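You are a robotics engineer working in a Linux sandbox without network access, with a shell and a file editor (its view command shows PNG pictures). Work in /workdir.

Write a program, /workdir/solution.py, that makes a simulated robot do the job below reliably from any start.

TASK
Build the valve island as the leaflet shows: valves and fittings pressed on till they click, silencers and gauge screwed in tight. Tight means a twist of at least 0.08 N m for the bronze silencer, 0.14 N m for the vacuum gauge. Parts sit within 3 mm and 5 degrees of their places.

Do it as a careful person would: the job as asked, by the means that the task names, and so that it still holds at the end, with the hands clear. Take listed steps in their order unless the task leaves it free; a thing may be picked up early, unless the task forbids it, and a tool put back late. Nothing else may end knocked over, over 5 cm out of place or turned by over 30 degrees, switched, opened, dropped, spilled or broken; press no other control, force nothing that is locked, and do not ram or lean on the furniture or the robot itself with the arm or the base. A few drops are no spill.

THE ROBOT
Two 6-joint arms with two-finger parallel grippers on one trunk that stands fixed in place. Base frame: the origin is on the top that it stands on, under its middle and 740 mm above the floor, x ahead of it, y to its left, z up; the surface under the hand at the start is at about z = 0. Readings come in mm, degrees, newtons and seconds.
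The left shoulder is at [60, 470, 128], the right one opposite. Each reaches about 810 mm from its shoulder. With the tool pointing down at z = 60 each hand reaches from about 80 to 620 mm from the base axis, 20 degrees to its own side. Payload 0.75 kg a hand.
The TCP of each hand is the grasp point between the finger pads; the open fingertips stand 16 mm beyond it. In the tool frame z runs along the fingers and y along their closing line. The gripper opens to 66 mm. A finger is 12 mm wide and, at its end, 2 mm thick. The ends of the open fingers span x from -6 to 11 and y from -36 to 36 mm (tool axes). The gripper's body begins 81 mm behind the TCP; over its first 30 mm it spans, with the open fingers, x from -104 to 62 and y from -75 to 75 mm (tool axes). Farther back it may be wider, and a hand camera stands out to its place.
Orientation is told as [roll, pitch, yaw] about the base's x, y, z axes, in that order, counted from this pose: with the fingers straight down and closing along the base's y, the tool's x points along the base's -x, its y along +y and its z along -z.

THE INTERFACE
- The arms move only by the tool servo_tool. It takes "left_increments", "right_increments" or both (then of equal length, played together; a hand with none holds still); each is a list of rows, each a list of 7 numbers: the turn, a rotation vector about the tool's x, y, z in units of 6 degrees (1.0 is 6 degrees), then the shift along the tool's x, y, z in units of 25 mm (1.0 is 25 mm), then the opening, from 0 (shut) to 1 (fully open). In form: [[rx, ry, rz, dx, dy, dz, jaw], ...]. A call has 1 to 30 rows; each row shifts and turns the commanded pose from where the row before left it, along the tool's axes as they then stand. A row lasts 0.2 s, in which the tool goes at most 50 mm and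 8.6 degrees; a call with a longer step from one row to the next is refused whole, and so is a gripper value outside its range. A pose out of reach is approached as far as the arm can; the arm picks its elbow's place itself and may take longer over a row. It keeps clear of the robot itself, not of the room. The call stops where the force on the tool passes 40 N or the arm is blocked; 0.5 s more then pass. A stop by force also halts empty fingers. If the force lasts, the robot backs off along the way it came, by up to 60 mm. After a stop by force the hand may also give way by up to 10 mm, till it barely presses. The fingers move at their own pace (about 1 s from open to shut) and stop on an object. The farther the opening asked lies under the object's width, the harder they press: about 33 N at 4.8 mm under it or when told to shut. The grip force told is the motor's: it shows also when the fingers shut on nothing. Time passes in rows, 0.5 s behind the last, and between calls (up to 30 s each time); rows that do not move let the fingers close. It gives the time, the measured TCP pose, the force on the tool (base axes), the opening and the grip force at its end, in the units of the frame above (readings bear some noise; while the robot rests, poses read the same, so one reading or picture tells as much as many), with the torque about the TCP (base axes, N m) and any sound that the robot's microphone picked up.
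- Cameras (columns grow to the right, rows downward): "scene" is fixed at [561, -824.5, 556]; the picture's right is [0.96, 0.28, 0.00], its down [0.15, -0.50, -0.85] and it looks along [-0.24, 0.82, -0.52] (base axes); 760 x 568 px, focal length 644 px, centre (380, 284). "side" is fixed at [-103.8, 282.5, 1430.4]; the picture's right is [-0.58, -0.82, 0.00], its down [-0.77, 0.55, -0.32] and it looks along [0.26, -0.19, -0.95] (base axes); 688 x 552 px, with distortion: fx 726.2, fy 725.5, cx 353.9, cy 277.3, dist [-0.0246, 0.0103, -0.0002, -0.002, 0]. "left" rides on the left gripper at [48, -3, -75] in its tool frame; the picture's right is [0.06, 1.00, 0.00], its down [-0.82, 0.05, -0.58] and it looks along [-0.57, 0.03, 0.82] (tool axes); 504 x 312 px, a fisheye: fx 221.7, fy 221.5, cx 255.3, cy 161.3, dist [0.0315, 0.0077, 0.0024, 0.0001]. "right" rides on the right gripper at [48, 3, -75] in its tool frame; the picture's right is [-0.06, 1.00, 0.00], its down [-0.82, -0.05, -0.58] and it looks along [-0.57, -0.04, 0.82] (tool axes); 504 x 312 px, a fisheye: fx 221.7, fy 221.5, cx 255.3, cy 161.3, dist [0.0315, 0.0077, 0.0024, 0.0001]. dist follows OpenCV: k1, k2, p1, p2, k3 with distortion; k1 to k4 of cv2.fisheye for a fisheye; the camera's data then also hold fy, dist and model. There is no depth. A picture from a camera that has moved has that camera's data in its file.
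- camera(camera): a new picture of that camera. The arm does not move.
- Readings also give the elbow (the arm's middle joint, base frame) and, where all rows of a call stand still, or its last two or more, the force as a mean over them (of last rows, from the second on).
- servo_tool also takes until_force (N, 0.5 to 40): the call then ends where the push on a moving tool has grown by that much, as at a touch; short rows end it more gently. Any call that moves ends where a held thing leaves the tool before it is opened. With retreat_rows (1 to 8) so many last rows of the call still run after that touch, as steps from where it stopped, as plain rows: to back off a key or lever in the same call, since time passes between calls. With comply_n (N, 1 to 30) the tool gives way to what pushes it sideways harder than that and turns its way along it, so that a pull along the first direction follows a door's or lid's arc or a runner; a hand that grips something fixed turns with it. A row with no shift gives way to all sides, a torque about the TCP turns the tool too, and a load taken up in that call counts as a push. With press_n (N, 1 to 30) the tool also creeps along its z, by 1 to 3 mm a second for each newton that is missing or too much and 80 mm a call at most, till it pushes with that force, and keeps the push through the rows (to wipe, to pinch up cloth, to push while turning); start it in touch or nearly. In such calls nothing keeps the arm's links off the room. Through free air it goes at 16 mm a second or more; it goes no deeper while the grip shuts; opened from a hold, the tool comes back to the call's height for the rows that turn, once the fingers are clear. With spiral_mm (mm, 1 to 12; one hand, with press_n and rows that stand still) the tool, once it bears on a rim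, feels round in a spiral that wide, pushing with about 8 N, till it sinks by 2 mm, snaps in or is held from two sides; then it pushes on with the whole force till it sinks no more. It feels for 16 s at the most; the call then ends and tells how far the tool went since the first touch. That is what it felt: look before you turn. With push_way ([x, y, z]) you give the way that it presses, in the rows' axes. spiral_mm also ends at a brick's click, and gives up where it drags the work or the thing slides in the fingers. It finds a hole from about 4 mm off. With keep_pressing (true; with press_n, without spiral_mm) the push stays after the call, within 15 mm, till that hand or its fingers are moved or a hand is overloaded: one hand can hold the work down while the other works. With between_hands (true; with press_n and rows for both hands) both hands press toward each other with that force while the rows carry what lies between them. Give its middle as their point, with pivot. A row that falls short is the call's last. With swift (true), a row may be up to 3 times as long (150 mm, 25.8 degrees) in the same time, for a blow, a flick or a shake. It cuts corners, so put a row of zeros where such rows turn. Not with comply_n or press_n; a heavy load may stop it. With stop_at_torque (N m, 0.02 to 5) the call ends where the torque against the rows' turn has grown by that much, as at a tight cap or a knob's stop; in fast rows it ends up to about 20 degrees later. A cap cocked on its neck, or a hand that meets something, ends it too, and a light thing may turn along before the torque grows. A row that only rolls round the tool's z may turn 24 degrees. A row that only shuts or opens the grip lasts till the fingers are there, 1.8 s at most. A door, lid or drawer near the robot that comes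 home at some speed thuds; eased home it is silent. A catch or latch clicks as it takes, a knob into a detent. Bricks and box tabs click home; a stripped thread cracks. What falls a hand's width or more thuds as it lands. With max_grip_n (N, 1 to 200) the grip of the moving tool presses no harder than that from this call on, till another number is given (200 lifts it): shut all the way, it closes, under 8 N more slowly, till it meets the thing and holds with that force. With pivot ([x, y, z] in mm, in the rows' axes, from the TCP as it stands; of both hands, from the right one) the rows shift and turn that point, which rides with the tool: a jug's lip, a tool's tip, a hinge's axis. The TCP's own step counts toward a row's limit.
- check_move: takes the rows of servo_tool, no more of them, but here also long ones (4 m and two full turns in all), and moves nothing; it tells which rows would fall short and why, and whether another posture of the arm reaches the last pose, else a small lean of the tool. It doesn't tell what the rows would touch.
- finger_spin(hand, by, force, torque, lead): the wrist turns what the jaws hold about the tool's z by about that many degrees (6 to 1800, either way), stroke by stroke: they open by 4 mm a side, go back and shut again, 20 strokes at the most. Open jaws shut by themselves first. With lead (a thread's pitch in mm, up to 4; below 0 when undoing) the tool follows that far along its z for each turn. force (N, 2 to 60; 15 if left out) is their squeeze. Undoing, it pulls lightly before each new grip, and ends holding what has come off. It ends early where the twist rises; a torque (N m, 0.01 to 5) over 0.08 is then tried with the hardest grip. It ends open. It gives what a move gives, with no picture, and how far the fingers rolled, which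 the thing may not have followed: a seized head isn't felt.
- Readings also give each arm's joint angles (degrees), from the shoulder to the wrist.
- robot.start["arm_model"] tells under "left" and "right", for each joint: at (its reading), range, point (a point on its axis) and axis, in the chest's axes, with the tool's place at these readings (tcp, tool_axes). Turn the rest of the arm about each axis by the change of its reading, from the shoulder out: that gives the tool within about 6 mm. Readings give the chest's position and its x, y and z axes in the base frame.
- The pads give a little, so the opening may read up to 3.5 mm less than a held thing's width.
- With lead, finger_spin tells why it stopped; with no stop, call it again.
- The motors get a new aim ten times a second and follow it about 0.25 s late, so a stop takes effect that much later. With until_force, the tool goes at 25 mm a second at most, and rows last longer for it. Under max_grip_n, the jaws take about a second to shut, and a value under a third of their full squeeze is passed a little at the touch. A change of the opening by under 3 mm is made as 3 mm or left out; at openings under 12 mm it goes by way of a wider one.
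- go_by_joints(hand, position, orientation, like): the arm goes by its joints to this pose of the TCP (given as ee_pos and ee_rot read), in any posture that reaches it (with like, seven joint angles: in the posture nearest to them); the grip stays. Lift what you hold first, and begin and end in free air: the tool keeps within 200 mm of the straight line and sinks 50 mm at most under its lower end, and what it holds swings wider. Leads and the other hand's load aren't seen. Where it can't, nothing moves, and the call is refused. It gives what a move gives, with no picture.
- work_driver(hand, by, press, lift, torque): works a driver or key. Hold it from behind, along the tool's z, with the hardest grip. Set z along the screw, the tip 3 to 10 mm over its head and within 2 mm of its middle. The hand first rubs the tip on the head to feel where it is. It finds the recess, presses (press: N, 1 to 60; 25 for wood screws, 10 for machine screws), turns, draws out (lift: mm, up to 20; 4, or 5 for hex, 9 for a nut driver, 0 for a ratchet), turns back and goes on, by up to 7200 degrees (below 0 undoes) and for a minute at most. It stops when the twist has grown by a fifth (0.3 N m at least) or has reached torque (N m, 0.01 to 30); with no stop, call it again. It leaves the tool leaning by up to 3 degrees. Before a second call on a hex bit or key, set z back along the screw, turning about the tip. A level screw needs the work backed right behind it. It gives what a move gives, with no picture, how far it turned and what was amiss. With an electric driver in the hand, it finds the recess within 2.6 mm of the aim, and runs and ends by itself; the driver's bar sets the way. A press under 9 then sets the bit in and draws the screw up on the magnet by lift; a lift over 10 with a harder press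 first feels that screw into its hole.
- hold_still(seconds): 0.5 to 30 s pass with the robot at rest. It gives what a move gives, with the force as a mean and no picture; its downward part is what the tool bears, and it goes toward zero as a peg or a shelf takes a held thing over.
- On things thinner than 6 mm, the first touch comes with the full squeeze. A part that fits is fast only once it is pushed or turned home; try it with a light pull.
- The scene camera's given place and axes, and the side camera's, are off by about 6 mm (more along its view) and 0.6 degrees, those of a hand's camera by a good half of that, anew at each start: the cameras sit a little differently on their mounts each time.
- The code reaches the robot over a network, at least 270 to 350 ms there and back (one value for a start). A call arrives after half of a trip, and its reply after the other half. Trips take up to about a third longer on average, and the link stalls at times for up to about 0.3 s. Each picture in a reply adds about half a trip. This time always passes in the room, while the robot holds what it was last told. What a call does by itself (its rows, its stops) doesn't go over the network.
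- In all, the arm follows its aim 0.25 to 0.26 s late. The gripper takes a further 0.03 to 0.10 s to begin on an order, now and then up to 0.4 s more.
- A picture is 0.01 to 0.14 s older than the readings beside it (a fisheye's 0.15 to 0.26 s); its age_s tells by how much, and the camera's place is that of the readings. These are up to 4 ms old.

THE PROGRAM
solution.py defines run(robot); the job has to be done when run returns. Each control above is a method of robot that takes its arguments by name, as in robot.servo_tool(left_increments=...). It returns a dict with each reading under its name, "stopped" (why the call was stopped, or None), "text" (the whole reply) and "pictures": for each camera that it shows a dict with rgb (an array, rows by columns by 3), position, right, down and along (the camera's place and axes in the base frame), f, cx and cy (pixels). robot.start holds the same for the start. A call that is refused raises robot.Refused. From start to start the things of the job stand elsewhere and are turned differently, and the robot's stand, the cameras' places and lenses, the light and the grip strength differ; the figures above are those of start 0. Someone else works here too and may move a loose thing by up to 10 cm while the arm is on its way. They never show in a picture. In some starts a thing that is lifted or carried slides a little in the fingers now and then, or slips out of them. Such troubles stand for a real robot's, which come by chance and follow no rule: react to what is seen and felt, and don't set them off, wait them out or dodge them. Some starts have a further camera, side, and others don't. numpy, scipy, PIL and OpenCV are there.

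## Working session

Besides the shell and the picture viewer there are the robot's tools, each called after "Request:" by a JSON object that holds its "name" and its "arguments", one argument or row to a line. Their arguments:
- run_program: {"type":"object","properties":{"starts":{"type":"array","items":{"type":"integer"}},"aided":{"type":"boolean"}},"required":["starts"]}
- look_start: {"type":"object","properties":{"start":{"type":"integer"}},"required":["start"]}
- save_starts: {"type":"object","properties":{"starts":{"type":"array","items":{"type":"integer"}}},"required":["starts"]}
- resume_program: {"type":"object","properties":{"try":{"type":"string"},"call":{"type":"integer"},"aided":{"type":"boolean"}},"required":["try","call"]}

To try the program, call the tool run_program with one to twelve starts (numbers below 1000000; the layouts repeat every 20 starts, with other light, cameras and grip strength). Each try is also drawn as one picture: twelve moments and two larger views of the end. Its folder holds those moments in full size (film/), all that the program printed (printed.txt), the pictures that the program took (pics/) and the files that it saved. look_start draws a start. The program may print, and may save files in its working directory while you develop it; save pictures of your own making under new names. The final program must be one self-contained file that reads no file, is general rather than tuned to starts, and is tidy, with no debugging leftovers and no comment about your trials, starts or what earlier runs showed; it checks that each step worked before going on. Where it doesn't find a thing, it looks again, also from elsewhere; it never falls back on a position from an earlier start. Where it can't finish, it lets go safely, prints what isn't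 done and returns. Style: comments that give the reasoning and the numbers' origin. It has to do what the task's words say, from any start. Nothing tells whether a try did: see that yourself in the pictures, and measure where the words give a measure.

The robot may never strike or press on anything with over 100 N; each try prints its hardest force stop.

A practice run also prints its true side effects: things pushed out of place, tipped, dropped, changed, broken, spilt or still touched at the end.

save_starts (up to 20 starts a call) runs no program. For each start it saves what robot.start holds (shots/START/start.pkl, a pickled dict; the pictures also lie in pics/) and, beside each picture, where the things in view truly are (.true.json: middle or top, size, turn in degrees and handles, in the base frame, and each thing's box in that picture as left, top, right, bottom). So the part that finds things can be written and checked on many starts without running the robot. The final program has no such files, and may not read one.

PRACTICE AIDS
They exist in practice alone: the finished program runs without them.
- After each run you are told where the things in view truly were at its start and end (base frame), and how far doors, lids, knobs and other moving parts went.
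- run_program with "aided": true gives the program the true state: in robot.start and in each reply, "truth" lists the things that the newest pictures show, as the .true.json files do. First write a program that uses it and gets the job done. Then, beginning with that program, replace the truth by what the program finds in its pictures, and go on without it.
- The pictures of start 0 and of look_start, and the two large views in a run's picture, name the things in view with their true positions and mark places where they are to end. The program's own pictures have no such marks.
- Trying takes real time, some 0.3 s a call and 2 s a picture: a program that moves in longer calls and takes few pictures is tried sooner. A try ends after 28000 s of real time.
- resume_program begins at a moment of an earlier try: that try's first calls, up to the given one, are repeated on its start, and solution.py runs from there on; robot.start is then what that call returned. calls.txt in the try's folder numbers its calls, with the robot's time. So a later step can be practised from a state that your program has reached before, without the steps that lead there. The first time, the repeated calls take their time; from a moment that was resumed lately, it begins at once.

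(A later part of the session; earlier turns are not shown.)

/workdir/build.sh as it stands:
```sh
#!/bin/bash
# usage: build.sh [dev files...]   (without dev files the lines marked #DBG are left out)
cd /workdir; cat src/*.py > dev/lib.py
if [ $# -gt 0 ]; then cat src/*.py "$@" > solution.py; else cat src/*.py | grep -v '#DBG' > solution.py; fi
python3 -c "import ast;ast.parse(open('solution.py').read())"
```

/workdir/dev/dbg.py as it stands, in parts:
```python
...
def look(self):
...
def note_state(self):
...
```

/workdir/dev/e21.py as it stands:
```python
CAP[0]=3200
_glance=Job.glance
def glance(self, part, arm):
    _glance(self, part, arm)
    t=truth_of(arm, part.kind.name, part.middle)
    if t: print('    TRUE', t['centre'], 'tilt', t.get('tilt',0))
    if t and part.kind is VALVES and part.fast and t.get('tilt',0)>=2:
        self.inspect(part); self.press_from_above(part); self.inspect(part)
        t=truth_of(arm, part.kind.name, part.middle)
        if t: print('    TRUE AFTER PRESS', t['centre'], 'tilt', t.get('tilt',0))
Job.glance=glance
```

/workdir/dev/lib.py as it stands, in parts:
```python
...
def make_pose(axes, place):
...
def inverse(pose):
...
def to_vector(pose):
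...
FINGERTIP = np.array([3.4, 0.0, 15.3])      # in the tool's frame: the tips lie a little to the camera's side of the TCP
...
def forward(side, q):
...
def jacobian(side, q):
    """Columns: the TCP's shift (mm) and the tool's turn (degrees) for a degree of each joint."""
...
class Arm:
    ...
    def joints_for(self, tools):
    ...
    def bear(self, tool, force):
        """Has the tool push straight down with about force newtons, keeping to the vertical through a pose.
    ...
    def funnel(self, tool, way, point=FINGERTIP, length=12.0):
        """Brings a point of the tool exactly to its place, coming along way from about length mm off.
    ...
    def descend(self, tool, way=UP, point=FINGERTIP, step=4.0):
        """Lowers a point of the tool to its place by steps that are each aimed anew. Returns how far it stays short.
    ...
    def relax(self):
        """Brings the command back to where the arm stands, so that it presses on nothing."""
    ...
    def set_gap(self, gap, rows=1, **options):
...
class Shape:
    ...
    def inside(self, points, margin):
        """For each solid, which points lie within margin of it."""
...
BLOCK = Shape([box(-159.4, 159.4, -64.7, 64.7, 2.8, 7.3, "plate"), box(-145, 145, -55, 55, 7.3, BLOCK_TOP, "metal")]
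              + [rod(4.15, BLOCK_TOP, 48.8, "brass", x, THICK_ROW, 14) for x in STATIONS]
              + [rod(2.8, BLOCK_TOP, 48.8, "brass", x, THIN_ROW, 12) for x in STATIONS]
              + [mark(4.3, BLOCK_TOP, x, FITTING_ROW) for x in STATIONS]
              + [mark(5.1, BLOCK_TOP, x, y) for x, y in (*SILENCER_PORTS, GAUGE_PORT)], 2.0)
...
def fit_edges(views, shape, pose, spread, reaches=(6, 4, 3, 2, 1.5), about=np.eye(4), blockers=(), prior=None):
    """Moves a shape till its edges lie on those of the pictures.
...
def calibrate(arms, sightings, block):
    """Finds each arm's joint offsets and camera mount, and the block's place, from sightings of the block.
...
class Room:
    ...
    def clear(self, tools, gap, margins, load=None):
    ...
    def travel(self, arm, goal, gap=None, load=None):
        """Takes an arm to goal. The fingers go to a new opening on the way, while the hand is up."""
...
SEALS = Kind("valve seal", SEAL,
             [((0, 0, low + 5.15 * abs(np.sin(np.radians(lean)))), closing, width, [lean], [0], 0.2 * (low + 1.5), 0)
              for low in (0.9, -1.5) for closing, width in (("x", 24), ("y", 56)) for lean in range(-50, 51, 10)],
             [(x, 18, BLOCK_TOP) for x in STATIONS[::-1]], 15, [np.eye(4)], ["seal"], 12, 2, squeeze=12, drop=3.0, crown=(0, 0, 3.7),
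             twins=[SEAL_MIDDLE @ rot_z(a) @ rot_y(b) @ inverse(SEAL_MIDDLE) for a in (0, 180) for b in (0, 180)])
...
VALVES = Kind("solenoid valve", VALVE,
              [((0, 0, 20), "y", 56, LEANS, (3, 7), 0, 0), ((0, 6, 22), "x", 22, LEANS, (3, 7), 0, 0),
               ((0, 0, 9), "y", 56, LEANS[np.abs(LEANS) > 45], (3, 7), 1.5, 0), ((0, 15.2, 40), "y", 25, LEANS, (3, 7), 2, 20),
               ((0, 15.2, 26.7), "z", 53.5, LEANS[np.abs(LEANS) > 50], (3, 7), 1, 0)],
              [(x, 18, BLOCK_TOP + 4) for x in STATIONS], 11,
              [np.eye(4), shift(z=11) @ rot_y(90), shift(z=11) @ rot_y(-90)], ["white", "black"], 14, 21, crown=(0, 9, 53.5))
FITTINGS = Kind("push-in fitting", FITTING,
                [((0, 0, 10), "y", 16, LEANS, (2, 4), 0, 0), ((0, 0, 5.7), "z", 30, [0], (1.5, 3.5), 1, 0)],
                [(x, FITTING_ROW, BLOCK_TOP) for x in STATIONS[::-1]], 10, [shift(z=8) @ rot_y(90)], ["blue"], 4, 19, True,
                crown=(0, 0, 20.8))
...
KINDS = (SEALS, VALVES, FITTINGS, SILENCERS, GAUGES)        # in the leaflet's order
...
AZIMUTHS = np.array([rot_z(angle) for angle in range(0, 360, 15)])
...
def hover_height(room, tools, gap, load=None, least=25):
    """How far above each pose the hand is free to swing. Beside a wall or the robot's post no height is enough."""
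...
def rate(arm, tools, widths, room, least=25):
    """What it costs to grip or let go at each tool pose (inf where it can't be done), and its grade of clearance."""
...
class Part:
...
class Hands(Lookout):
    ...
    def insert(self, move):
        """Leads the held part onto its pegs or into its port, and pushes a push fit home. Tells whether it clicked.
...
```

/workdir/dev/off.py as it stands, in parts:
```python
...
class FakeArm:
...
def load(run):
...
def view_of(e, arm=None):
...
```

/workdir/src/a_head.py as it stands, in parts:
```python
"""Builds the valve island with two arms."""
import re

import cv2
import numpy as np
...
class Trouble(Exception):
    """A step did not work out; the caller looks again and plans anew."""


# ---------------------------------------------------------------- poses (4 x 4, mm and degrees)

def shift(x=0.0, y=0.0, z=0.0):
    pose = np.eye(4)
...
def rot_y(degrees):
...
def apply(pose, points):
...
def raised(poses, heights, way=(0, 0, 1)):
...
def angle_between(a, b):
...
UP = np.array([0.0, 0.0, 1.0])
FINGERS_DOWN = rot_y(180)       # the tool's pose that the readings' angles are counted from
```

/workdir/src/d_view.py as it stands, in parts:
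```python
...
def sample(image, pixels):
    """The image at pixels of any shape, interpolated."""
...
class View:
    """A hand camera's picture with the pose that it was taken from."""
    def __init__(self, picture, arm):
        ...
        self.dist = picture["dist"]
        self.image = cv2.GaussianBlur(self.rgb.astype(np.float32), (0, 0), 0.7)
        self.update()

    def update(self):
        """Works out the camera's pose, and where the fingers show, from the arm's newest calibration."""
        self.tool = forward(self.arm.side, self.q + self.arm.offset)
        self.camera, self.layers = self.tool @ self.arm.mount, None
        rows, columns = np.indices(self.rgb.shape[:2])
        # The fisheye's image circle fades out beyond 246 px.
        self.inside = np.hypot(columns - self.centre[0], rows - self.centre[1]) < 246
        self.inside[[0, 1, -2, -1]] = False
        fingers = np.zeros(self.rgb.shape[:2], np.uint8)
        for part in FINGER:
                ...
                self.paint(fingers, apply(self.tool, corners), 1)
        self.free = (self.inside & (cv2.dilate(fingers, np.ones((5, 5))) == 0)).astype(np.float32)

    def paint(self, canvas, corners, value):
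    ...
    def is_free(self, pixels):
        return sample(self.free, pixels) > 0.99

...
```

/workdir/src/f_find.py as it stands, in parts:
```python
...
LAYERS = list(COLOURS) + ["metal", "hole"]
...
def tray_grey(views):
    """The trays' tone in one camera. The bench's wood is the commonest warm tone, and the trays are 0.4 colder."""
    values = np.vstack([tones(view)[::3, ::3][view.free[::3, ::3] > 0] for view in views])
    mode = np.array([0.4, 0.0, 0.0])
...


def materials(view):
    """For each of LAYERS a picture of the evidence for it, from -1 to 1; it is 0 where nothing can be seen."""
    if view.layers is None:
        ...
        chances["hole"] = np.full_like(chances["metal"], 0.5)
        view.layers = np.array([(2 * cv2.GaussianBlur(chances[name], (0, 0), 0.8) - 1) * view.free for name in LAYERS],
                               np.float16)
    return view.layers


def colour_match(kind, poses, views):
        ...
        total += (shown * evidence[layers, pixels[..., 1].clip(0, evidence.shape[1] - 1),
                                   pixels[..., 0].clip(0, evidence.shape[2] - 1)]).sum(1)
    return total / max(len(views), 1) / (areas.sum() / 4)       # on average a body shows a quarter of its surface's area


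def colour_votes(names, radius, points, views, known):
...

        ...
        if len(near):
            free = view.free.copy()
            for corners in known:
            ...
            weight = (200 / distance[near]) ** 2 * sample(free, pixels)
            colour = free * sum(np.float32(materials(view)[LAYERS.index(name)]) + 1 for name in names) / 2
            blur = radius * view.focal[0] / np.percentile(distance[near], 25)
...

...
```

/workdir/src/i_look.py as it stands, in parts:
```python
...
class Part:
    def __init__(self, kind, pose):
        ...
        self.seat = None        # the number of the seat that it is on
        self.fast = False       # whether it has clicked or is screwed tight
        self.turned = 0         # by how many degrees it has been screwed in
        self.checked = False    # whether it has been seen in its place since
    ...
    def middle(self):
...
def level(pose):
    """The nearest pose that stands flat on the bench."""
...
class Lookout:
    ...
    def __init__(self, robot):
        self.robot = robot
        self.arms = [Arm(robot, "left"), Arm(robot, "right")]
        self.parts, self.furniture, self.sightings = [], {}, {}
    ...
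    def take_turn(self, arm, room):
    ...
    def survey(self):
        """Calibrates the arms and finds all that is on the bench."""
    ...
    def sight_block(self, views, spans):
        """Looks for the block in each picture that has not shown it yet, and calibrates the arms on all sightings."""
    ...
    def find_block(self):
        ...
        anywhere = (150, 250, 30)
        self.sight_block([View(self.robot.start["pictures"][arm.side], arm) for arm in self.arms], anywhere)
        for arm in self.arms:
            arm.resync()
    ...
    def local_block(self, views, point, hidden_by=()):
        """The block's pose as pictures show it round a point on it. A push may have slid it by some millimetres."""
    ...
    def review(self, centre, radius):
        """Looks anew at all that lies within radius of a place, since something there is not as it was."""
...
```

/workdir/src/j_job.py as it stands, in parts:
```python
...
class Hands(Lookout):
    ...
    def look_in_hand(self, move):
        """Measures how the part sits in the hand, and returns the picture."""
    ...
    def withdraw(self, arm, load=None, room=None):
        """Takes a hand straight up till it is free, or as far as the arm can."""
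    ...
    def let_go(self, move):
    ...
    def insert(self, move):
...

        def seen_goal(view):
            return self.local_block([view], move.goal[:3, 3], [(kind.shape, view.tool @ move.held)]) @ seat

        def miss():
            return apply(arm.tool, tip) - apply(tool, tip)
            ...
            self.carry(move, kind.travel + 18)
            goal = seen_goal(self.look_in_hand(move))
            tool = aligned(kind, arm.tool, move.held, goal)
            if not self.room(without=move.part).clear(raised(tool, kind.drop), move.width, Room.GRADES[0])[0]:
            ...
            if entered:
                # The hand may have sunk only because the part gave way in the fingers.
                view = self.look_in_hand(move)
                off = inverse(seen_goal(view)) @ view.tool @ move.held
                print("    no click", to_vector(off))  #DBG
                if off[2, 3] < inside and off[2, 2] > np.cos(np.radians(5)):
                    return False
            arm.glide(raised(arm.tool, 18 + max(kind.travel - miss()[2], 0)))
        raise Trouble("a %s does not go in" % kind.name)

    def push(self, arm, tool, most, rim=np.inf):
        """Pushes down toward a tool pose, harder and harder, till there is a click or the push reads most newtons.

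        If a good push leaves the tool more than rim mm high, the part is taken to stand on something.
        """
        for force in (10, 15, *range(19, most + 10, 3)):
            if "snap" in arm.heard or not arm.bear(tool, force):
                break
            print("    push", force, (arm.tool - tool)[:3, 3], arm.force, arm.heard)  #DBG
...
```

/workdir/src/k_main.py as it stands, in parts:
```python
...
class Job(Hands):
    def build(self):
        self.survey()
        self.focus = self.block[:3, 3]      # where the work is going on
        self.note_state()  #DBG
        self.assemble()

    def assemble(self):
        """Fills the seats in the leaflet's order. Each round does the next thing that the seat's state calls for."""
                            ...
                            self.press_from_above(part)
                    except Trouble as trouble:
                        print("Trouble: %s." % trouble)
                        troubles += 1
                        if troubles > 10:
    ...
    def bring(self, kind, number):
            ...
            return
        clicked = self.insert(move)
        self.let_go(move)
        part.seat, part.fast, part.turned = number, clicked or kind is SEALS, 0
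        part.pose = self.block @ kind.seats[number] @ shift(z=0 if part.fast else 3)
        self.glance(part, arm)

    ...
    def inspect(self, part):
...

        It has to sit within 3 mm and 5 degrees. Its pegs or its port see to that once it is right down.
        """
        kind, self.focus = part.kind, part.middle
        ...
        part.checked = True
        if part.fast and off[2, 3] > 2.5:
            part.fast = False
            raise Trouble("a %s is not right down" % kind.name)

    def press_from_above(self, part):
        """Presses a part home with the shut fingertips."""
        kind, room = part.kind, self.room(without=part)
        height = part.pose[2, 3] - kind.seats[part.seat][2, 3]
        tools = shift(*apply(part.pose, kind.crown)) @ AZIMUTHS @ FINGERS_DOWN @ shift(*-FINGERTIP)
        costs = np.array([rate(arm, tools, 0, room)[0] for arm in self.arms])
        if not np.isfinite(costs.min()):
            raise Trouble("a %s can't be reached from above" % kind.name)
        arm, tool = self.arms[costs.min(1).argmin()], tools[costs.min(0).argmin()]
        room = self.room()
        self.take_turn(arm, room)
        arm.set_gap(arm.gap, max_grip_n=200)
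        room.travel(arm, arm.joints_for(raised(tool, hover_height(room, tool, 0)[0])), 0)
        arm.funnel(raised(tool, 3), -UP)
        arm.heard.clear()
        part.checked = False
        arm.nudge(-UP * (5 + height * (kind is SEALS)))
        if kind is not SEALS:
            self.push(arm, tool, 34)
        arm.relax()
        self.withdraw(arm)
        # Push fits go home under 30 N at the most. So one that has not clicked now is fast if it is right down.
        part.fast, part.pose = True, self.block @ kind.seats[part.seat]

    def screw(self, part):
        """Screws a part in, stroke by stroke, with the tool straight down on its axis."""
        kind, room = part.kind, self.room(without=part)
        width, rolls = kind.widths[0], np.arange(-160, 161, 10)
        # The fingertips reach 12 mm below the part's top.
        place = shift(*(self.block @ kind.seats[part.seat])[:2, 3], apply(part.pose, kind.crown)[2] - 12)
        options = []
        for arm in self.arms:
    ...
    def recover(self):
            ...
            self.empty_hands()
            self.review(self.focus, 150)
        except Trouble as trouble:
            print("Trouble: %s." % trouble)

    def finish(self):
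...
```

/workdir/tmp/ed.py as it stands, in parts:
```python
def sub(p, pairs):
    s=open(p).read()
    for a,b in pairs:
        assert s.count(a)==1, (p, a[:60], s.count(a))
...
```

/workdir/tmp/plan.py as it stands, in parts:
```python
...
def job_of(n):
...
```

```bash
cd /workdir && cat > tmp/q2.py <<'E'
import sys; sys.path.insert(0,'dev')
from off import *
L=load('021_start48')
n=0; last={}
for e in L:
    if e['kind']=='call': last[e['h']]=e
    if e['kind']=='cam':
        T=forward(e['h'],e['q'])@e['told']; p=e['pic']
        axes=Rotation.from_matrix(np.array([p["right"],p["down"],p["along"]]).T).as_matrix()
        C=make_pose(axes,p['position'])
        n+=1
        if n==3: print(p)
        if 60<n<110: print(e['h'],e['tag'][:2],last[e['h']]['tag'][1:3],to_vector(inverse(T)@C), (C-T)[:3,3], (C@inverse(e['told'])-forward(e['h'],e['q']))[:3,3])
E
python3 tmp/q2.py
```

```text
{'position': array([274.4,  86.2, 193.2]), 'right': array([0.14, 0.97, 0.2 ]), 'down': array([ 0.54, -0.24,  0.81]), 'along': array([ 0.83, -0.01, -0.55]), 'f': 221.7, 'cx': 255.3, 'cy': 161.3, 'fy': 221.5, 'dist': array([0.03, 0.01, 0.  , 0.  ]), 'model': 'fisheye', 'age_s': 0.232}
left ['look_at', 'look_over_bench'] ['follow', 'swing'] [-1.72  0.06 -0.52  0.18  0.06  0.01] [ 1.66 -0.07  0.68] [ 1.56 -0.35  0.64]
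left ['look_at', 'look_over_bench'] ['follow', 'swing'] [-0.67  0.41 -0.32 -0.03 -0.09  0.  ] [ 0.43 -0.55  0.48] [ 0.5  -0.68  0.5 ]
left ['look_at', 'look_over_bench'] ['follow', 'swing'] [-0.12 -0.57 -0.33 -0.07 -0.02  0.01] [-0.65  0.17 -0.06] [-0.58  0.11  0.01]
left ['look_at', 'look_over_bench'] ['follow', 'swing'] [ 0.17 -0.24 -0.43 -0.07 -0.02  0.05] [-0.24  0.39  0.23] [-0.19  0.31  0.28]
left ['look_at', 'look_over_bench'] ['follow', 'swing'] [-0.16 -1.03 -0.95 -0.11  0.03  0.15] [-0.07  1.41  0.05] [-0.01  1.27  0.14]
left ['look_at', 'look_over_bench'] ['follow', 'swing'] [ 0.02 -0.78 -0.86 -0.07  0.1   0.09] [-0.13  1.07  0.44] [0.04 1.   0.47]
left ['look_at', 'look_over_bench'] ['follow', 'swing'] [-1.24  0.26  0.03  0.12 -0.04  0.04] [ 1.19 -0.42  0.13] [ 1.15 -0.6   0.07]
left ['look_at', 'look_over_bench'] ['follow', 'swing'] [-1.69 -0.33 -0.14  0.11  0.05  0.09] [1.66 0.47 0.09] [1.66 0.29 0.03]
left ['look_at', 'look_closely'] ['follow', 'swing'] [-1.52  0.18 -0.25  0.09  0.05  0.14] [ 1.46  0.3  -0.44] [ 1.37  0.17 -0.46]
left ['look_at', 'look_closely'] ['follow', 'swing'] [-1.44 -0.27  0.57  0.13 -0.02  0.02] [ 1.4  -0.37 -0.62] [ 1.36 -0.52 -0.76]
left ['look_at', 'look_closely'] ['follow', 'swing'] [-0.3  -0.09  0.29  0.04  0.02 -0.06] [ 0.27 -0.31 -0.13] [ 0.24 -0.3  -0.19]
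left ['pick', 'bring'] ['follow', 'swing'] [-0.19 -0.19  0.27  0.07  0.    0.02] [ 0.13 -0.2  -0.31] [ 0.06 -0.21 -0.39]
left ['look_in_hand', 'pick'] ['follow', 'glide'] [-0.57  0.32  0.06 -0.03 -0.02 -0.03] [ 0.31 -0.52  0.25] [ 0.34 -0.54  0.29]
left ['look_in_hand', 'insert'] ['follow', 'swing'] [-0.38 -0.7   0.27  0.01  0.02  0.06] [-0.2  -0.42 -0.7 ] [-0.21 -0.38 -0.71]
left ['glance', 'glance'] ['follow', 'glide'] [-0.24  0.42 -0.33 -0.03 -0.06 -0.05] [-0.   -0.2   0.55] [ 0.03 -0.29  0.59]
left ['look_at', 'look_closely'] ['follow', 'swing'] [-0.92  0.36  0.04  0.1  -0.03 -0.01] [ 0.88 -0.46 -0.04] [ 0.8  -0.56 -0.14]
left ['look_at', 'look_closely'] ['follow', 'swing'] [-0.81  0.48 -0.18  0.11 -0.02  0.  ] [ 0.88 -0.09  0.38] [ 0.8  -0.25  0.36]
left ['look_at', 'look_closely'] ['follow', 'swing'] [-0.69 -0.07  0.46  0.09 -0.03  0.02] [ 0.75 -0.35  0.04] [ 0.76 -0.47 -0.05]
left ['pick', 'bring'] ['follow', 'swing'] [-0.54  0.12  0.06 -0.02  0.01 -0.  ] [ 0.19 -0.52  0.07] [ 0.21 -0.5   0.08]
left ['look_in_hand', 'pick'] ['follow', 'glide'] [-0.32  0.33 -0.06 -0.04 -0.04 -0.03] [ 0.23 -0.28  0.28] [ 0.29 -0.34  0.33]
left ['look_in_hand', 'insert'] ['follow', 'swing'] [-0.1  -0.29  0.27  0.01  0.01  0.01] [-0.05 -0.12 -0.38] [-0.07 -0.1  -0.4 ]
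left ['glance', 'glance'] ['follow', 'glide'] [-0.29  0.52 -0.21 -0.04 -0.04 -0.05] [ 0.27 -0.24  0.51] [ 0.33 -0.31  0.56]
left ['look_at', 'look_closely'] ['follow', 'swing'] [-0.94  0.46  0.31  0.09  0.01  0.01] [ 1.07 -0.21 -0.06] [ 0.98 -0.29 -0.12]
left ['look_at', 'look_closely'] ['follow', 'swing'] [-0.11 -0.09 -0.17 -0.01 -0.01  0.02] [-0.19 -0.1   0.05] [-0.18 -0.11  0.07]
left ['look_at', 'look_closely'] ['follow', 'swing'] [-0.14 -0.62 -0.5  -0.07  0.05  0.11] [-0.52  0.62  0.01] [-0.4   0.59  0.07]
left ['pick', 'bring'] ['follow', 'swing'] [-0.31  0.34 -0.05  0.04 -0.03 -0.  ] [ 0.29 -0.27  0.24] [ 0.25 -0.32  0.22]
left ['look_in_hand', 'pick'] ['follow', 'glide'] [-0.58  0.43 -0.57 -0.04 -0.08 -0.01] [ 0.09 -0.54  0.74] [ 0.16 -0.66  0.78]
left ['look_in_hand', 'insert'] ['follow', 'swing'] [-0.56  0.07  0.13  0.02 -0.01  0.  ] [ 0.13 -0.57 -0.05] [ 0.11 -0.58 -0.06]
left ['glance', 'glance'] ['follow', 'glide'] [-0.36  0.52 -0.58 -0.04 -0.1  -0.03] [ 0.14 -0.31  0.79] [ 0.19 -0.47  0.83]
left ['look_at', 'look_closely'] ['follow', 'swing'] [-0.44  0.05 -0.17  0.07 -0.05  0.07] [ 0.15 -0.45 -0.05] [ 0.07 -0.52 -0.12]
left ['look_at', 'look_closely'] ['follow', 'swing'] [ 0.38 -0.63 -0.49 -0.09 -0.04  0.07] [-0.78  0.34 -0.23] [-0.69  0.3  -0.12]
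left ['look_at', 'look_closely'] ['follow', 'swing'] [ 0.01  0.42 -0.82 -0.04 -0.03  0.08] [0.23 0.23 0.86] [0.26 0.17 0.9 ]
left ['pick', 'bring'] ['follow', 'swing'] [-0.34  0.25 -0.6  -0.02 -0.06  0.04] [-0.09 -0.32  0.65] [-0.04 -0.4   0.68]
left ['look_in_hand', 'pick'] ['follow', 'glide'] [-0.64  0.39 -0.29 -0.06 -0.08 -0.02] [ 0.22 -0.6   0.49] [ 0.31 -0.72  0.54]
left ['look_in_hand', 'insert'] ['follow', 'swing'] [-0.21 -0.02 -0.07  0.    0.    0.07] [-0.05 -0.21  0.06] [-0.06 -0.2   0.05]
left ['glance', 'glance'] ['follow', 'glide'] [-0.33  0.43 -0.29 -0.05 -0.07 -0.01] [ 0.21 -0.3   0.49] [ 0.28 -0.41  0.53]
right ['look_at', 'look_closely'] ['follow', 'swing'] [-0.19 -0.11 -0.54  0.05 -0.03 -0.  ] [-0.24 -0.35  0.4 ] [-0.31 -0.39  0.37]
right ['look_at', 'look_closely'] ['follow', 'swing'] [ 0.48 -0.81 -0.71  0.1   0.04 -0.1 ] [-1.05 -0.27 -0.46] [-1.13 -0.31 -0.6 ]
right ['look_at', 'look_closely'] ['follow', 'swing'] [ 0.68  0.07 -0.51  0.02  0.   -0.01] [0.22 0.82 0.11] [0.19 0.83 0.09]
right ['pick', 'bring'] ['follow', 'swing'] [ 0.52  0.34  1.38  0.35  0.15 -0.02] [-0.39  0.24 -1.44] [-0.66 -0.28 -1.38]
right ['look_in_hand', 'pick'] ['follow', 'glide'] [ 0.19  0.32 -0.12  0.14  0.05 -0.01] [-0.17  0.34  0.08] [-0.26  0.14  0.1 ]
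right ['look_in_hand', 'insert'] ['follow', 'swing'] [ 0.19 -0.65 -0.82  0.16  0.08 -0.02] [-0.31 -0.86 -0.55] [-0.45 -0.88 -0.79]
right ['glance', 'glance'] ['follow', 'glide'] [ 0.37  0.67 -1.19  0.07  0.05 -0.1 ] [-0.46 -1.06  0.82] [-0.54 -1.07  0.72]
left ['look_at', 'look_closely'] ['follow', 'swing'] [-0.09 -0.08 -0.33 -0.05 -0.04  0.01] [-0.3   0.02  0.18] [-0.27 -0.05  0.23]
left ['look_at', 'look_closely'] ['follow', 'swing'] [-1.52  0.22 -0.01  0.12  0.    0.03] [ 1.49 -0.36 -0.12] [ 1.41 -0.49 -0.21]
left ['look_at', 'look_closely'] ['follow', 'swing'] [-0.17  0.14 -0.13  0.02 -0.01  0.02] [ 0.04 -0.13  0.22] [ 0.01 -0.15  0.21]
left ['look_at', 'look_closely'] ['follow', 'swing'] [ 0.19 -0.2  -0.75 -0.01 -0.04  0.1 ] [-0.56  0.57  0.06] [-0.56  0.55  0.11]
right ['look_at', 'look_closely'] ['follow', 'swing'] [ 0.12 -0.38  0.14  0.05  0.02 -0.02] [-0.33  0.07 -0.26] [-0.41  0.08 -0.28]
right ['look_at', 'look_closely'] ['follow', 'swing'] [-0.17  0.13  0.24  0.17  0.07 -0.01] [ 0.08  0.08 -0.3 ] [-0.02 -0.17 -0.21]
```

```bash
cd /workdir && ./build.sh dev/dbg.py dev/e21.py && cat > tmp/q3.py <<'E'
import sys; sys.path.insert(0,'dev')
from off import *
def dq_of(e):
    p=e['pic']; axes=Rotation.from_matrix(np.array([p["right"],p["down"],p["along"]]).T).as_matrix()
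    T=make_pose(axes,p['position'])@inverse(e['told']); F=forward(e['h'],e['q'])
    miss=np.r_[T[:3,3]-F[:3,3],Rotation.from_matrix(T[:3,:3]@F[:3,:3].T).as_rotvec(degrees=True)]
    return np.linalg.solve(jacobian(e['h'],e['q']),miss)
for run in sys.argv[1:]:
    L=load(run); cams=[e for e in L if e['kind']=='cam']
    last={h:[e for e in cams if e['h']==h][-1] for h in ('left','right')}
    arms={h:FakeArm(h,e['told'],e['offset'].copy(),e['mount'].copy()) for h,e in last.items()}
    use=[e for e in cams if 'find_block' in e['tag']]
    block=[e for e in cams if 'look_over_bench' in e['tag']][0]['block']
    S={}
    for e in use:
        v=view_of(e,arms[e['h']]); pose,share,cov=fit_edges([v],BLOCK,block,(15,15,15,6,6,6),(7,6,5,4,3,2,2,1.5))
        if share>0.64: S[v]=inverse(v.camera)@pose,cov; v.q0=v.q.copy(); v.dq=dq_of(e)
    out=[]
    for s in (0,0.33,0.66,1,1.33):
        for v in S: v.q=v.q0+s*v.dq
        b,m=calibrate(list(arms.values()),S,block); out.append(np.sqrt((m**2).mean()))
    print(run,len(S),np.round(out,3),np.abs([v.dq for v in S]).mean(0))
E
python3 tmp/q3.py 021_start43 021_start44 021_start45 021_start46 021_start48 021_start49 021_start51
```

```text
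021_start43 23 [1.38 1.34 1.32 1.31 1.32] [0.07 0.09 0.17 0.06 0.08 0.1 ]
021_start44 23 [1.03 1.01 1.02 1.08 1.16] [0.07 0.18 0.31 0.07 0.13 0.13]
021_start45 22 [1.12 1.1  1.11 1.15 1.21] [0.08 0.09 0.17 0.07 0.08 0.11]
021_start46 22 [1.33 1.27 1.25 1.25 1.27] [0.05 0.19 0.29 0.1  0.15 0.1 ]
021_start48 22 [1.14 1.11 1.11 1.14 1.19] [0.07 0.15 0.27 0.07 0.15 0.1 ]
021_start49 22 [1.12 1.09 1.08 1.09 1.12] [0.08 0.13 0.23 0.07 0.14 0.09]
021_start51 23 [1.31 1.33 1.37 1.43 1.5 ] [0.05 0.16 0.26 0.07 0.14 0.09]
```

```bash
cd /workdir && cat > tmp/p1.py <<'E'
import sys; sys.path.insert(0,'tmp')
from ed import *
sub('src/a_head.py',[
('import re\n','import re\nfrom functools import lru_cache\n'),
('''    """A step did not work out; the caller looks again and plans anew."""
''','''    """A step did not work out; the caller looks again and plans anew."""


# A fit or a plan that breaks down on odd data is met like any other trouble.
SETBACKS = (Trouble, ArithmeticError, LookupError, RuntimeError, ValueError, cv2.error)
'''),
])
sub('src/d_view.py',[
('''        self.image = cv2.GaussianBlur(self.rgb.astype(np.float32), (0, 0), 0.7)
        self.update()
''','''        self.update()

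    @property
    @lru_cache(12)
    def image(self):
        """The picture with its grain smoothed out. It takes 2 MB, so only the latest few are kept."""
        return cv2.GaussianBlur(self.rgb.astype(np.float32), (0, 0), 0.7)
'''),
('''        self.inside = np.hypot(columns - self.centre[0], rows - self.centre[1]) < 246
        self.inside[[0, 1, -2, -1]] = False
''','''        inside = np.hypot(columns - self.centre[0], rows - self.centre[1]) < 246
        inside[[0, 1, -2, -1]] = False
'''),
('''        self.free = (self.inside & (cv2.dilate(fingers, np.ones((5, 5))) == 0)).astype(np.float32)
''','''        self.free = inside & (cv2.dilate(fingers, np.ones((5, 5))) == 0)
'''),
('return sample(self.free, pixels) > 0.99','return sample(self.free * np.uint8(255), pixels) > 252'),
])
sub('src/f_find.py',[
('[view.free[::3, ::3] > 0]','[view.free[::3, ::3]]'),
('from -1 to 1; it is 0 where','from -100 to 100; it is 0 where'),
('''        view.layers = np.array([(2 * cv2.GaussianBlur(chances[name], (0, 0), 0.8) - 1) * view.free for name in LAYERS],
                               np.float16)
''','''        view.layers = np.int8([np.rint(200 * cv2.GaussianBlur(chances[name], (0, 0), 0.8) - 100) * view.free
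                               for name in LAYERS])
'''),
('''pixels[..., 0].clip(0, evidence.shape[2] - 1)]).sum(1)
''','''pixels[..., 0].clip(0, evidence.shape[2] - 1)]).sum(1) / 100
'''),
('free = view.free.copy()','free = np.float32(view.free)'),
('np.float32(materials(view)[LAYERS.index(name)]) + 1 for name in names) / 2','np.float32(materials(view)[LAYERS.index(name)]) + 100 for name in names) / 200'),
])
sub('src/i_look.py',[
('''        self.fast = False       # whether it has clicked or is screwed tight
''','''        self.fast = False       # whether it is pressed home or screwed tight
        self.clicked = False    # whether its click has been heard
        self.pressed = 0        # how often it has been pressed from above
'''),
('''        self.sight_block([View(self.robot.start["pictures"][arm.side], arm) for arm in self.arms], anywhere)
''','''        self.sight_block([arm.look() for arm in self.arms], anywhere)
'''),
('''        self.robot = robot
        self.arms =''','''        self.arms ='''),
])
sub('src/j_job.py',[
('''        def seen_goal(view):
            return self.local_block([view], move.goal[:3, 3], [(kind.shape, view.tool @ move.held)]) @ seat

''',''),
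('''            goal = seen_goal(self.look_in_hand(move))
''','''            view = self.look_in_hand(move)
            goal = self.local_block([view], move.goal[:3, 3], [(kind.shape, view.tool @ move.held)]) @ seat
'''),
('''                # The hand may have sunk only because the part gave way in the fingers.
                view = self.look_in_hand(move)
                off = inverse(seen_goal(view)) @ view.tool @ move.held
                print("    no click", to_vector(off))  #DBG
                if off[2, 3] < inside and off[2, 2] > np.cos(np.radians(5)):
                    return False
''','''                # The hand may have sunk only because the part gave way in the fingers. But one that is on its way in
                # (a valve with both holes, 16 mm from its middle) may be wedged, and is better pressed on than pulled.
                self.look_in_hand(move)
                off = inverse(goal) @ arm.tool @ move.held
                print("    no click", to_vector(off))  #DBG
                if off[2, 3] + 16 * np.linalg.norm(off[2, :2]) < kind.travel - 1.5:
                    return False
'''),
])
sub('src/k_main.py',[
('''        self.survey()
        self.focus = self.block[:3, 3]      # where the work is going on
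        self.note_state()  #DBG
        self.assemble()
''','''        for attempts_left in (2, 1, 0):
            try:
                self.survey()
                break
            except SETBACKS as trouble:
                print("Trouble: %s." % trouble)
                if not attempts_left:
                    raise
        self.focus = self.block[:3, 3]      # where the work is going on
        self.note_state()  #DBG
        self.assemble()
'''),
('''                    except Trouble as trouble:
                        print("Trouble: %s." % trouble)
                        troubles += 1''','''                    except SETBACKS as trouble:
                        isinstance(trouble, Trouble) or print("Error", __import__("traceback").format_exc())  #DBG
                        print("Trouble: %s." % trouble)
                        troubles += 1'''),
('''        clicked = self.insert(move)
        self.let_go(move)
        part.seat, part.fast, part.turned = number, clicked or kind is SEALS, 0
        part.pose = self.block @ kind.seats[number] @ shift(z=0 if part.fast else 3)
''','''        part.clicked = self.insert(move)
        self.let_go(move)
        # A valve can click while it is askew by some degrees, and stay so. It still has to be pressed level.
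        part.fast = kind is SEALS or kind is FITTINGS and part.clicked
        part.seat, part.pressed, part.turned = number, 0, 0
        part.pose = self.block @ kind.seats[number] @ shift(z=0 if part.fast or part.clicked else 3)
'''),
('''        It has to sit within 3 mm and 5 degrees. Its pegs or its port see to that once it is right down.
''','''        It has to sit within 3 mm and 5 degrees. Its pegs or its port see to that once it is right down and level.
        A valve's tilt is measured to 1.5 degrees; one that three presses have not changed is an error of measurement.
'''),
('''        if part.fast and off[2, 3] > 2.5:
            part.fast = False
''','''        askew = kind is VALVES and part.pressed < 3 and angle_between(off[:3, 2], UP) > 3.5
        if part.fast and (off[2, 3] > 2.5 or askew):
            part.fast = False
'''),
('''            self.review(self.focus, 150)
        except Trouble as trouble:
''','''            self.review(self.focus, 150)
        except SETBACKS as trouble:
            isinstance(trouble, Trouble) or print("Error", __import__("traceback").format_exc())  #DBG
'''),
('''                step()
            except Trouble as trouble:''','''                step()
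            except SETBACKS as trouble:'''),
('''    except Trouble as trouble:
        print("Giving up''','''    except SETBACKS as trouble:
        isinstance(trouble, Trouble) or print("Error", __import__("traceback").format_exc())  #DBG
        print("Giving up'''),
])
cut('src/k_main.py','    def press_from_above','    def screw','''    def press_from_above(self, part):
        """Presses a part home with the shut fingertips. Far from its shoulder, an arm has to lean the tool for that."""
        kind, room = part.kind, self.room(without=part)
        height = part.pose[2, 3] - kind.seats[part.seat][2, 3]
        # Leaning fingertips touch with their lower corner, 5 mm from their middle.
        leaning = np.array([rot_y(lean) @ FINGERS_DOWN @ shift(*-FINGERTIP) @ shift(x=5 * np.sign(lean)) for lean in range(-30, 31, 10)])
        tools = (shift(*apply(part.pose, kind.crown)) @ AZIMUTHS[:, None] @ leaning).reshape(-1, 4, 4)
        # Of like ways, that is taken to which an arm has the shortest way.
        costs = np.array([rate(arm, tools, 0, room)[0] + np.nan_to_num(np.abs(arm.joints_for(tools) - arm.q).max(1)) / 120
                          + angle_between(tools[:, :3, 2], -UP) / 10 for arm in self.arms])
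        if not np.isfinite(costs.min()):
            raise Trouble("a %s can't be reached from above" % kind.name)
        arm, tool = self.arms[costs.min(1).argmin()], tools[costs.min(0).argmin()]
        print("PRESS", kind.name, part.seat, arm.side, "cost %.1f lean %.0f" % (costs.min(), angle_between(tool[:3, 2], -UP)), "t", arm.reply["clock"])  #DBG
        room, self.focus = self.room(), part.middle
        self.take_turn(arm, room)
        arm.set_gap(arm.gap, max_grip_n=200)
        room.travel(arm, arm.joints_for(raised(tool, hover_height(room, tool, 0)[0])), 0)
        arm.funnel(raised(tool, 4), -UP)
        arm.heard.clear()
        part.checked = False
        arm.descend(raised(tool, -2 - height * (kind is SEALS)))
        if kind is not SEALS:
            self.push(arm, shift(*(arm.tool - tool)[:2, 3] / 2) @ tool, 22 if part.clicked and not part.pressed else 31)
        arm.relax()
        self.withdraw(arm)
        part.clicked, part.pressed = part.clicked or "snap" in arm.heard, part.pressed + 1
        # Push fits go home under 30 N at the most. So one that has not clicked now is fast if it is right down.
        part.fast, part.pose = True, self.block @ kind.seats[part.seat]

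''')
E
python3 tmp/p1.py && ./build.sh dev/dbg.py && grep -n "self.robot" src/*.py; for s in 43 44 45; do grep -A22 "TRUE \[" runs/021_start$s/printed.txt | grep -B22 "AFTER PRESS" | cut -c1-130| head -60; done
```

```text
src/b_arm.py:70:        self.robot, self.side = robot, side
src/b_arm.py:121:            self.take(getattr(self.robot, control)(**arguments))
src/b_arm.py:122:        except self.robot.Refused as refusal:
src/b_arm.py:297:        picture = self.robot.camera(camera=self.side)["pictures"][self.side]
    block 0.6 [-1.39 -0.24  0.54  0.02  0.03  0.09]
      funnel [ 0.02 -0.23 -0.44] [ 0.25  0.2  -0.11]
    lower [ 0.46  0.77 10.1 ] [1.  0.9 0.9]
    lower [0.81 0.72 9.31] [-0.3 -0.3  2.7]
    lower [0.53 1.34 8.55] [-0.4 -1.   7.9]
    push 10 [0.49 0.06 7.46] [4.1 8.6 4.3] set()
    push 15 [ 0.68 -0.27  6.6 ] [ 6.2 10.3  8.7] set()
--
    TRUE [378.0, 59.0, 67.0] tilt 4
    block 0.72 [-1.73 -0.66 -0.01  0.13  0.03  0.2 ]
    on seat solenoid valve 2 0.98 [-0.88  0.34  0.91 -0.65  4.18  1.31]
      funnel [ 0.38 -0.48 -0.05] [ 0.29  0.04 -0.23]
    push 10 [0.51 1.5  2.79] [-0.9  2.9  4.3] set()
    push 15 [0.68 2.01 2.32] [-0.3  2.2 10. ] set()
    push 19 [-0.21  1.57  1.78] [ 1.3 -1.5 19.3] set()
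    push 22 [-0.42  1.88  1.67] [ 1.7 -2.6 24.2] set()
    push 25 [-0.56  2.07  1.64] [ 2.8 -0.5 24.2] set()
    push 28 [-0.57  2.07  1.53] [-0.6 -1.3 24.8] set()
    push 31 [-0.61  2.2   1.44] [ 0.1  0.3 27. ] set()
    push 34 [-0.58  2.21  1.36] [ 3.4 -4.5 36.5] set()
    block 0.84 [-0.15 -0.38  0.41  0.05  0.09  0.02]
    on seat solenoid valve 2 0.83 [-0.16 -0.7   1.43 -0.66 -0.32 -0.26]
    TRUE AFTER PRESS [377.0, 60.0, 66.0] tilt 0
    lower [0.81 0.48 8.38] [-0.8 -1.1  2.8]
    lower [0.85 0.96 8.13] [-4.2 -7.1  7.4]
    push 10 [ 0.59 -0.15  5.39] [4.1 5.1 6.3] set()
    push 15 [ 0.67 -0.21  4.84] [ 5.5  7.5 10.9] set()
--
    TRUE [422.0, 53.0, 67.0] tilt 5
      block wide 0.48 0.5 [ 0.61 -0.06  1.38  0.13  0.07 -0.44]
    block 0.48 [ 0.52  0.09  1.18 -0.06  0.1  -0.31]
    on seat solenoid valve 2 0.61 [ 1.95 -0.3   1.05 -1.45 -0.1   1.98]
      funnel [ 0.57  0.1  -0.43] [ 0.14 -0.14 -0.05]
    push 10 [0.82 1.22 2.17] [-1.5  1.   4.3] set()
    push 15 [1.26 2.31 1.51] [ 2.7 -2.6 16.3] set()
    push 19 [0.8  3.15 1.22] [ 0.8  1.  18.1] set()
    push 22 [0.4  3.86 0.83] [-3.9  4.7 18. ] set()
    push 25 [0.5  3.78 0.73] [ 1.8 -0.9 28.8] set()
    push 28 [0.52 3.9  0.8 ] [-3.7  6.2 23.7] set()
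    push 31 [0.4  4.01 0.71] [ 1.1  0.2 34. ] set()
    push 34 [0.34 4.01 0.79] [-4.3  6.  29.2] set()
    push 37 [0.46 3.99 0.67] [-2.8  5.3 31.6] set()
   STOP ['clock: 781.7', 'head pan, tilt: [-7.8, 49.9]', 'stops so far: 1, the hardest at 45 N', 'stopped in row 3 (left hand): th
    block 0.86 [ 0.19 -0.58 -0.02  0.05  0.1  -0.08]
    on seat solenoid valve 2 0.91 [-0.11  0.88  1.    1.14 -0.4   0.39]
    TRUE AFTER PRESS [422.0, 55.0, 66.0] tilt 0
      funnel [ 1.24 -0.12 -0.8 ] [-0.02  0.66  0.12]
    lower [ 0.11  0.47 10.21] [-0.5  0.8  2.3]
    lower [0.24 0.52 9.96] [-3.2 -6.   6.9]
    push 10 [0.13 0.12 8.42] [ 2.5  2.4 10.6] set()
    push 15 [0.1  0.14 7.06] [ 5.9  8.3 10.4] set()
    push 19 [ 0.18 -0.47  5.53] [ 5.4  8.5 12. ] set()
--
    TRUE [409.0, 53.0, 67.0] tilt 4
    block 0.76 [ 0.39 -0.05  0.16 -0.11 -0.    0.11]
    on seat solenoid valve 2 1.03 [-0.4   0.31  1.26 -0.61  3.65  0.35]
      funnel [-0.23  0.29 -0.84] [-0.06 -0.03  0.18]
    push 10 [0.38 1.59 1.83] [-1.1  3.3  4.2] set()
    push 15 [0.38 1.59 1.45] [-0.7  1.2 11.7] set()
    push 19 [-0.27  1.92  0.89] [ 2.4  0.1 19.4] set()
    push 22 [-0.53  2.25  0.65] [ 1.8 -1.7 24.2] set()
    push 25 [-0.91  2.96  0.74] [-2.5  3.9 20.8] set()
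    push 28 [-0.82  2.77  0.67] [ 1.2 -1.1 31.9] set()
    push 31 [-0.97  3.01  0.66] [-0.3  1.2 30. ] set()
    push 34 [-0.93  2.88  0.56] [-0.7  2.6 33.4] set()
   STOP ['clock: 732.4', 'stops so far: 1, the hardest at 40 N', 'stopped in row 3 (left hand): the force on the tool passed its l
    block 0.67 [ 0.15 -0.15  0.05 -0.01 -0.01 -0.02]
    on seat solenoid valve 2 0.92 [ 0.3   0.99  0.05  1.49 -0.74  0.92]
    TRUE AFTER PRESS [408.0, 54.0, 66.0] tilt 0
```

```bash
cd /workdir && cat > tmp/p2.py <<'E'
import sys; sys.path.insert(0,'tmp')
from ed import *
sub('src/j_job.py',[
('def push(self, arm, tool, most, rim=np.inf):','def push(self, arm, tool, most, rim=np.inf, give=0.0):'),
('''the part is taken to stand on something.
''','''the part is taken to stand on something. Where the hand
        is drawn aside, its aim goes along by the share give.
'''),
('''            if "snap" in arm.heard or not arm.bear(tool, force):
''','''            tool = shift(*give * (arm.tool - tool)[:2, 3]) @ tool
            if "snap" in arm.heard or not arm.bear(tool, force):
'''),
])
sub('src/k_main.py',[
('''        height = part.pose[2, 3] - kind.seats[part.seat][2, 3]
''','''        seat = self.block @ kind.seats[part.seat]
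        height = part.pose[2, 3] - seat[2, 3]
'''),
('shift(*apply(part.pose, kind.crown)) @ AZIMUTHS','shift(*apply(raised(seat, height), kind.crown)) @ AZIMUTHS'),
('''            self.push(arm, shift(*(arm.tool - tool)[:2, 3] / 2) @ tool, 22 if part.clicked and not part.pressed else 31)
''','''            # As a part comes level, its top moves aside by some millimetres.
            self.push(arm, tool, 24 if part.clicked and not part.pressed else 30, give=0.5)
'''),
('part.fast, part.pose = True, self.block @ kind.seats[part.seat]\n\n    def screw','part.fast, part.pose = True, seat\n\n    def screw'),
])
E
python3 tmp/p2.py && ./build.sh dev/dbg.py && cat tmp/plan.py
```

```text
import sys; sys.path.insert(0,'dev')
from off import *
import base64, zlib, lib
exec(open('dev/states.py').read()); S=pickle.loads(zlib.decompress(base64.b64decode(STATES)))
K={k.name:k for k in KINDS}
class A(FakeArm):
    joints_for=Arm.joints_for
def job_of(n):
    st=S[n]; j=Job.__new__(Job); j.__dict__.update(st['job']); j.move=None
    j.arms=[]
    for side,s in zip(('left','right'),st['arms']):
        a=A(side,s['mount'],s['offset'],s['mount']); a.failures=[]; a.q=a.joints_for(shift(280,-SIGN[side]*440,230)@FINGERS_DOWN); a.gap=66; j.arms.append(a)
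    j.parts=[Part(K[n],p) for n,p,*_ in st['parts']]
    return j
def sim(n):
    j=job_of(n); out=[]; t=time.time()
    for kind in KINDS:
        for number in range(len(kind.seats)):
            for hop in range(4):
                loose=[p for p in j.parts if p.kind is kind and p.seat is None]
                moves=[m for m in (plan_move(j.arms,p,j.block@kind.seats[number],j.room(without=p),j.spots(p)) for p in loose) if m]
                if not moves: out.append('\n   NONE %s %s\n'%(kind.name,[p.middle for p in loose])); loose and j.parts.remove(loose[0]); break
                m=min(moves,key=lambda m:m.cost); a,b=m.part.pose@inverse(m.held),m.goal@inverse(m.held)
                room=j.room(); arm=m.arm
                try:
                    q=arm.joints_for(raised(a,hover_height(room,a,m.gap)[0]+5,way_out(a))); room.route(arm,q,[66,m.gap],None); arm.q=q
                    room=j.room(without=m.part); q=arm.joints_for(raised(b,hover_height(room,b,m.width,m.load,kind.travel+18 if m.to_seat else 20)[0])); room.route(arm,q,[m.width],m.load); arm.q=q
                except Trouble as e: out.append('<%s>'%e)
                if kind is not SEALS or not m.to_seat or m.cost>12: out.append('%s%d%s%s %.0f(%d/%d)'%(kind.name.split()[-1][0],number,arm.side[0].upper(),'' if m.to_seat else '*',m.cost,*np.degrees(np.arccos(np.clip([-a[2,2],-b[2,2]],-1,1))).round()))
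                m.part.pose=m.goal
                if m.to_seat: m.part.seat=number; break
    print(n,'%.0fs'%(time.time()-t),' '.join(out),flush=True)
if __name__=='__main__':
    for n in map(int,sys.argv[1:]): sim(n)
```

```bash
cd /workdir && cat > tmp/q4.py <<'E'
import sys; sys.path.insert(0,'dev'); sys.path.insert(0,'tmp')
from plan import *
import io, contextlib
class Stop(Exception): pass
def stop(*a): raise Stop
for n in S:
    j=job_of(n); j.take_turn=stop; j.parts=[]; out=[]
    for a in j.arms: a.reply={'clock':0}
    for kind in KINDS[:3]:
        for number in range(4):
            p=Part(kind,j.block@kind.seats[number]); p.seat=number; j.parts.append(p)
            buf=io.StringIO()
            with contextlib.redirect_stdout(buf):
                try: j.press_from_above(p)
                except Stop: pass
                except Trouble as e: print('NONE NONE NONE NONE NONE NONE NONE NONE')
            w=buf.getvalue().split()
            out.append('%s%s %s/%s'%(kind.name.split()[-1][0],w[-7][0].upper(),w[-5],w[-3]))
    print(n,' '.join(out),flush=True)
E
python3 tmp/q4.py
```

```text
23 sR 6.5/0 sR 6.6/0 sL 6.7/0 sL 2.5/0 vL 0.5/0 vL 1.6/10 vR 1.6/0 vR 0.5/0 fR 0.5/0 fR 0.5/0 fL 0.6/0 fL 0.5/0
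29 sL 6.6/0 sL 6.5/0 sL 0.5/0 sL 2.4/0 vL 0.4/0 vL 0.4/0 vL 0.5/0 vL 1.0/0 fL 0.5/0 fL 0.5/0 fL 0.4/0 fL 0.3/0
32 sR 6.5/0 sR 6.6/0 sR 6.9/0 sL 8.3/0 vL 2.2/10 vR 1.6/10 vR 0.6/0 vR 0.5/0 fR 0.4/0 fR 0.5/0 fR 0.5/0 fL 0.6/0
37 sL 6.6/0 sL 6.5/0 sL 6.5/0 sL 6.4/0 vL 0.4/0 vL 0.5/0 vL 0.5/0 vL 1.2/0 fL 0.5/0 fL 0.4/0 fL 0.4/0 fL 0.4/0
22 sR 2.5/0 sR 6.6/0 sL 2.6/0 sL 6.5/0 vL 0.5/0 vL 1.6/10 vR 1.5/0 vR 0.5/0 fR 0.5/0 fR 0.5/0 fL 0.6/0 fL 0.5/0
24 sR 0.6/0 sR 1.2/0 sL 4.9/20 sL 0.6/0 vL 1.6/10 vL 2.8/20 vR 1.6/10 vR 0.6/0 fR 0.5/0 fR 0.6/0 fL 0.6/0 fL 0.5/0
26 sR 2.6/0 sR 3.0/0 sL 8.9/20 sL 2.7/0 vL 1.6/10 vL 2.8/20 vR 1.6/10 vR 0.5/0 fR 0.5/0 fR 0.5/0 fL 1.1/0 fL 0.5/0
28 sR 7.5/0 sL 7.2/0 sL 2.6/0 sL 2.5/0 vL 0.5/0 vL 0.6/0 vL 1.6/10 vR 1.6/10 fR 0.6/0 fL 0.5/0 fL 0.5/0 fL 0.4/0
30 sR 2.8/0 sL 7.6/0 sL 6.6/0 sL 6.5/0 vL 0.5/0 vL 0.6/0 vL 1.7/10 vR 1.6/10 fR 0.5/0 fL 0.6/0 fL 0.5/0 fL 0.4/0
31 sR 6.6/0 sR 8.3/0 sL 7.8/0 sL 6.6/0 vL 0.6/0 vL 1.9/10 vR 2.3/10 vR 1.3/0 fR 0.5/0 fR 0.6/0 fL 0.6/0 fL 0.5/0
33 sR 2.6/0 sR 1.4/0 sL 8.9/20 sL 7.0/0 vL 1.6/10 vL 2.8/20 vR 1.6/10 vR 0.6/0 fR 0.5/0 fR 0.5/0 fL 1.6/10 fL 0.5/0
36 sR 0.5/0 sR 6.6/0 sR 2.1/0 sL 4.9/20 vL 2.5/10 vR 2.1/10 vR 0.8/0 vR 0.5/0 fR 0.4/0 fR 0.5/0 fR 0.6/0 fL 0.6/0
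38 sR 0.5/0 sR 2.6/0 sR 3.3/0 sL 8.7/10 vL 2.5/10 vR 1.6/10 vR 0.6/0 vR 0.5/0 fR 0.4/0 fR 0.5/0 fR 0.5/0 fL 0.6/0
21 sL 9.7/20 sL 1.2/0 sL 2.6/0 sL 0.5/0 vL 0.5/0 vL 0.6/0 vL 1.6/10 vL 2.8/20 fL 1.4/0 fL 0.5/0 fL 0.5/0 fL 0.4/0
25 sR 2.6/0 sR 2.9/0 sL 5.0/0 sL 2.6/0 vL 1.2/0 vL 2.5/10 vR 1.6/10 vR 0.5/0 fR 0.5/0 fR 0.5/0 fL 0.6/0 fL 0.5/0
27 sL 0.9/0 sL 6.5/0 sL 0.5/0 sL 0.4/0 vL 0.4/0 vL 0.5/0 vL 0.5/0 vL 1.6/10 fL 0.5/0 fL 0.5/0 fL 0.4/0 fL 0.4/0
34 sR 6.6/0 sL 6.8/0 sL 6.5/0 sL 6.5/0 vL 0.5/0 vL 0.5/0 vL 1.6/10 vR 1.5/0 fR 0.5/0 fL 0.6/0 fL 0.5/0 fL 0.4/0
39 sR 6.6/0 sL 6.6/0 sL 6.5/0 sL 6.5/0 vL 0.4/0 vL 0.5/0 vL 1.3/0 vR 1.6/10 fR 0.5/0 fL 0.5/0 fL 0.5/0 fL 0.4/0
0 sR 8.7/10 sL 8.6/10 sL 0.6/0 sL 6.5/0 vL 0.5/0 vL 1.3/0 vL 2.6/10 vR 2.5/10 fR 0.6/0 fL 0.6/0 fL 0.5/0 fL 0.5/0
4 sR 0.6/0 sR 1.3/0 sL 8.7/10 sL 0.6/0 vL 1.6/10 vL 2.8/20 vR 1.6/10 vR 0.6/0 fR 0.5/0 fR 0.6/0 fL 0.6/0 fL 0.5/0
9 sL 2.6/0 sL 6.5/0 sL 0.5/0 sL 2.4/0 vL 0.4/0 vL 0.4/0 vL 0.5/0 vL 1.1/0 fL 0.5/0 fL 0.5/0 fL 0.4/0 fL 0.3/0
```

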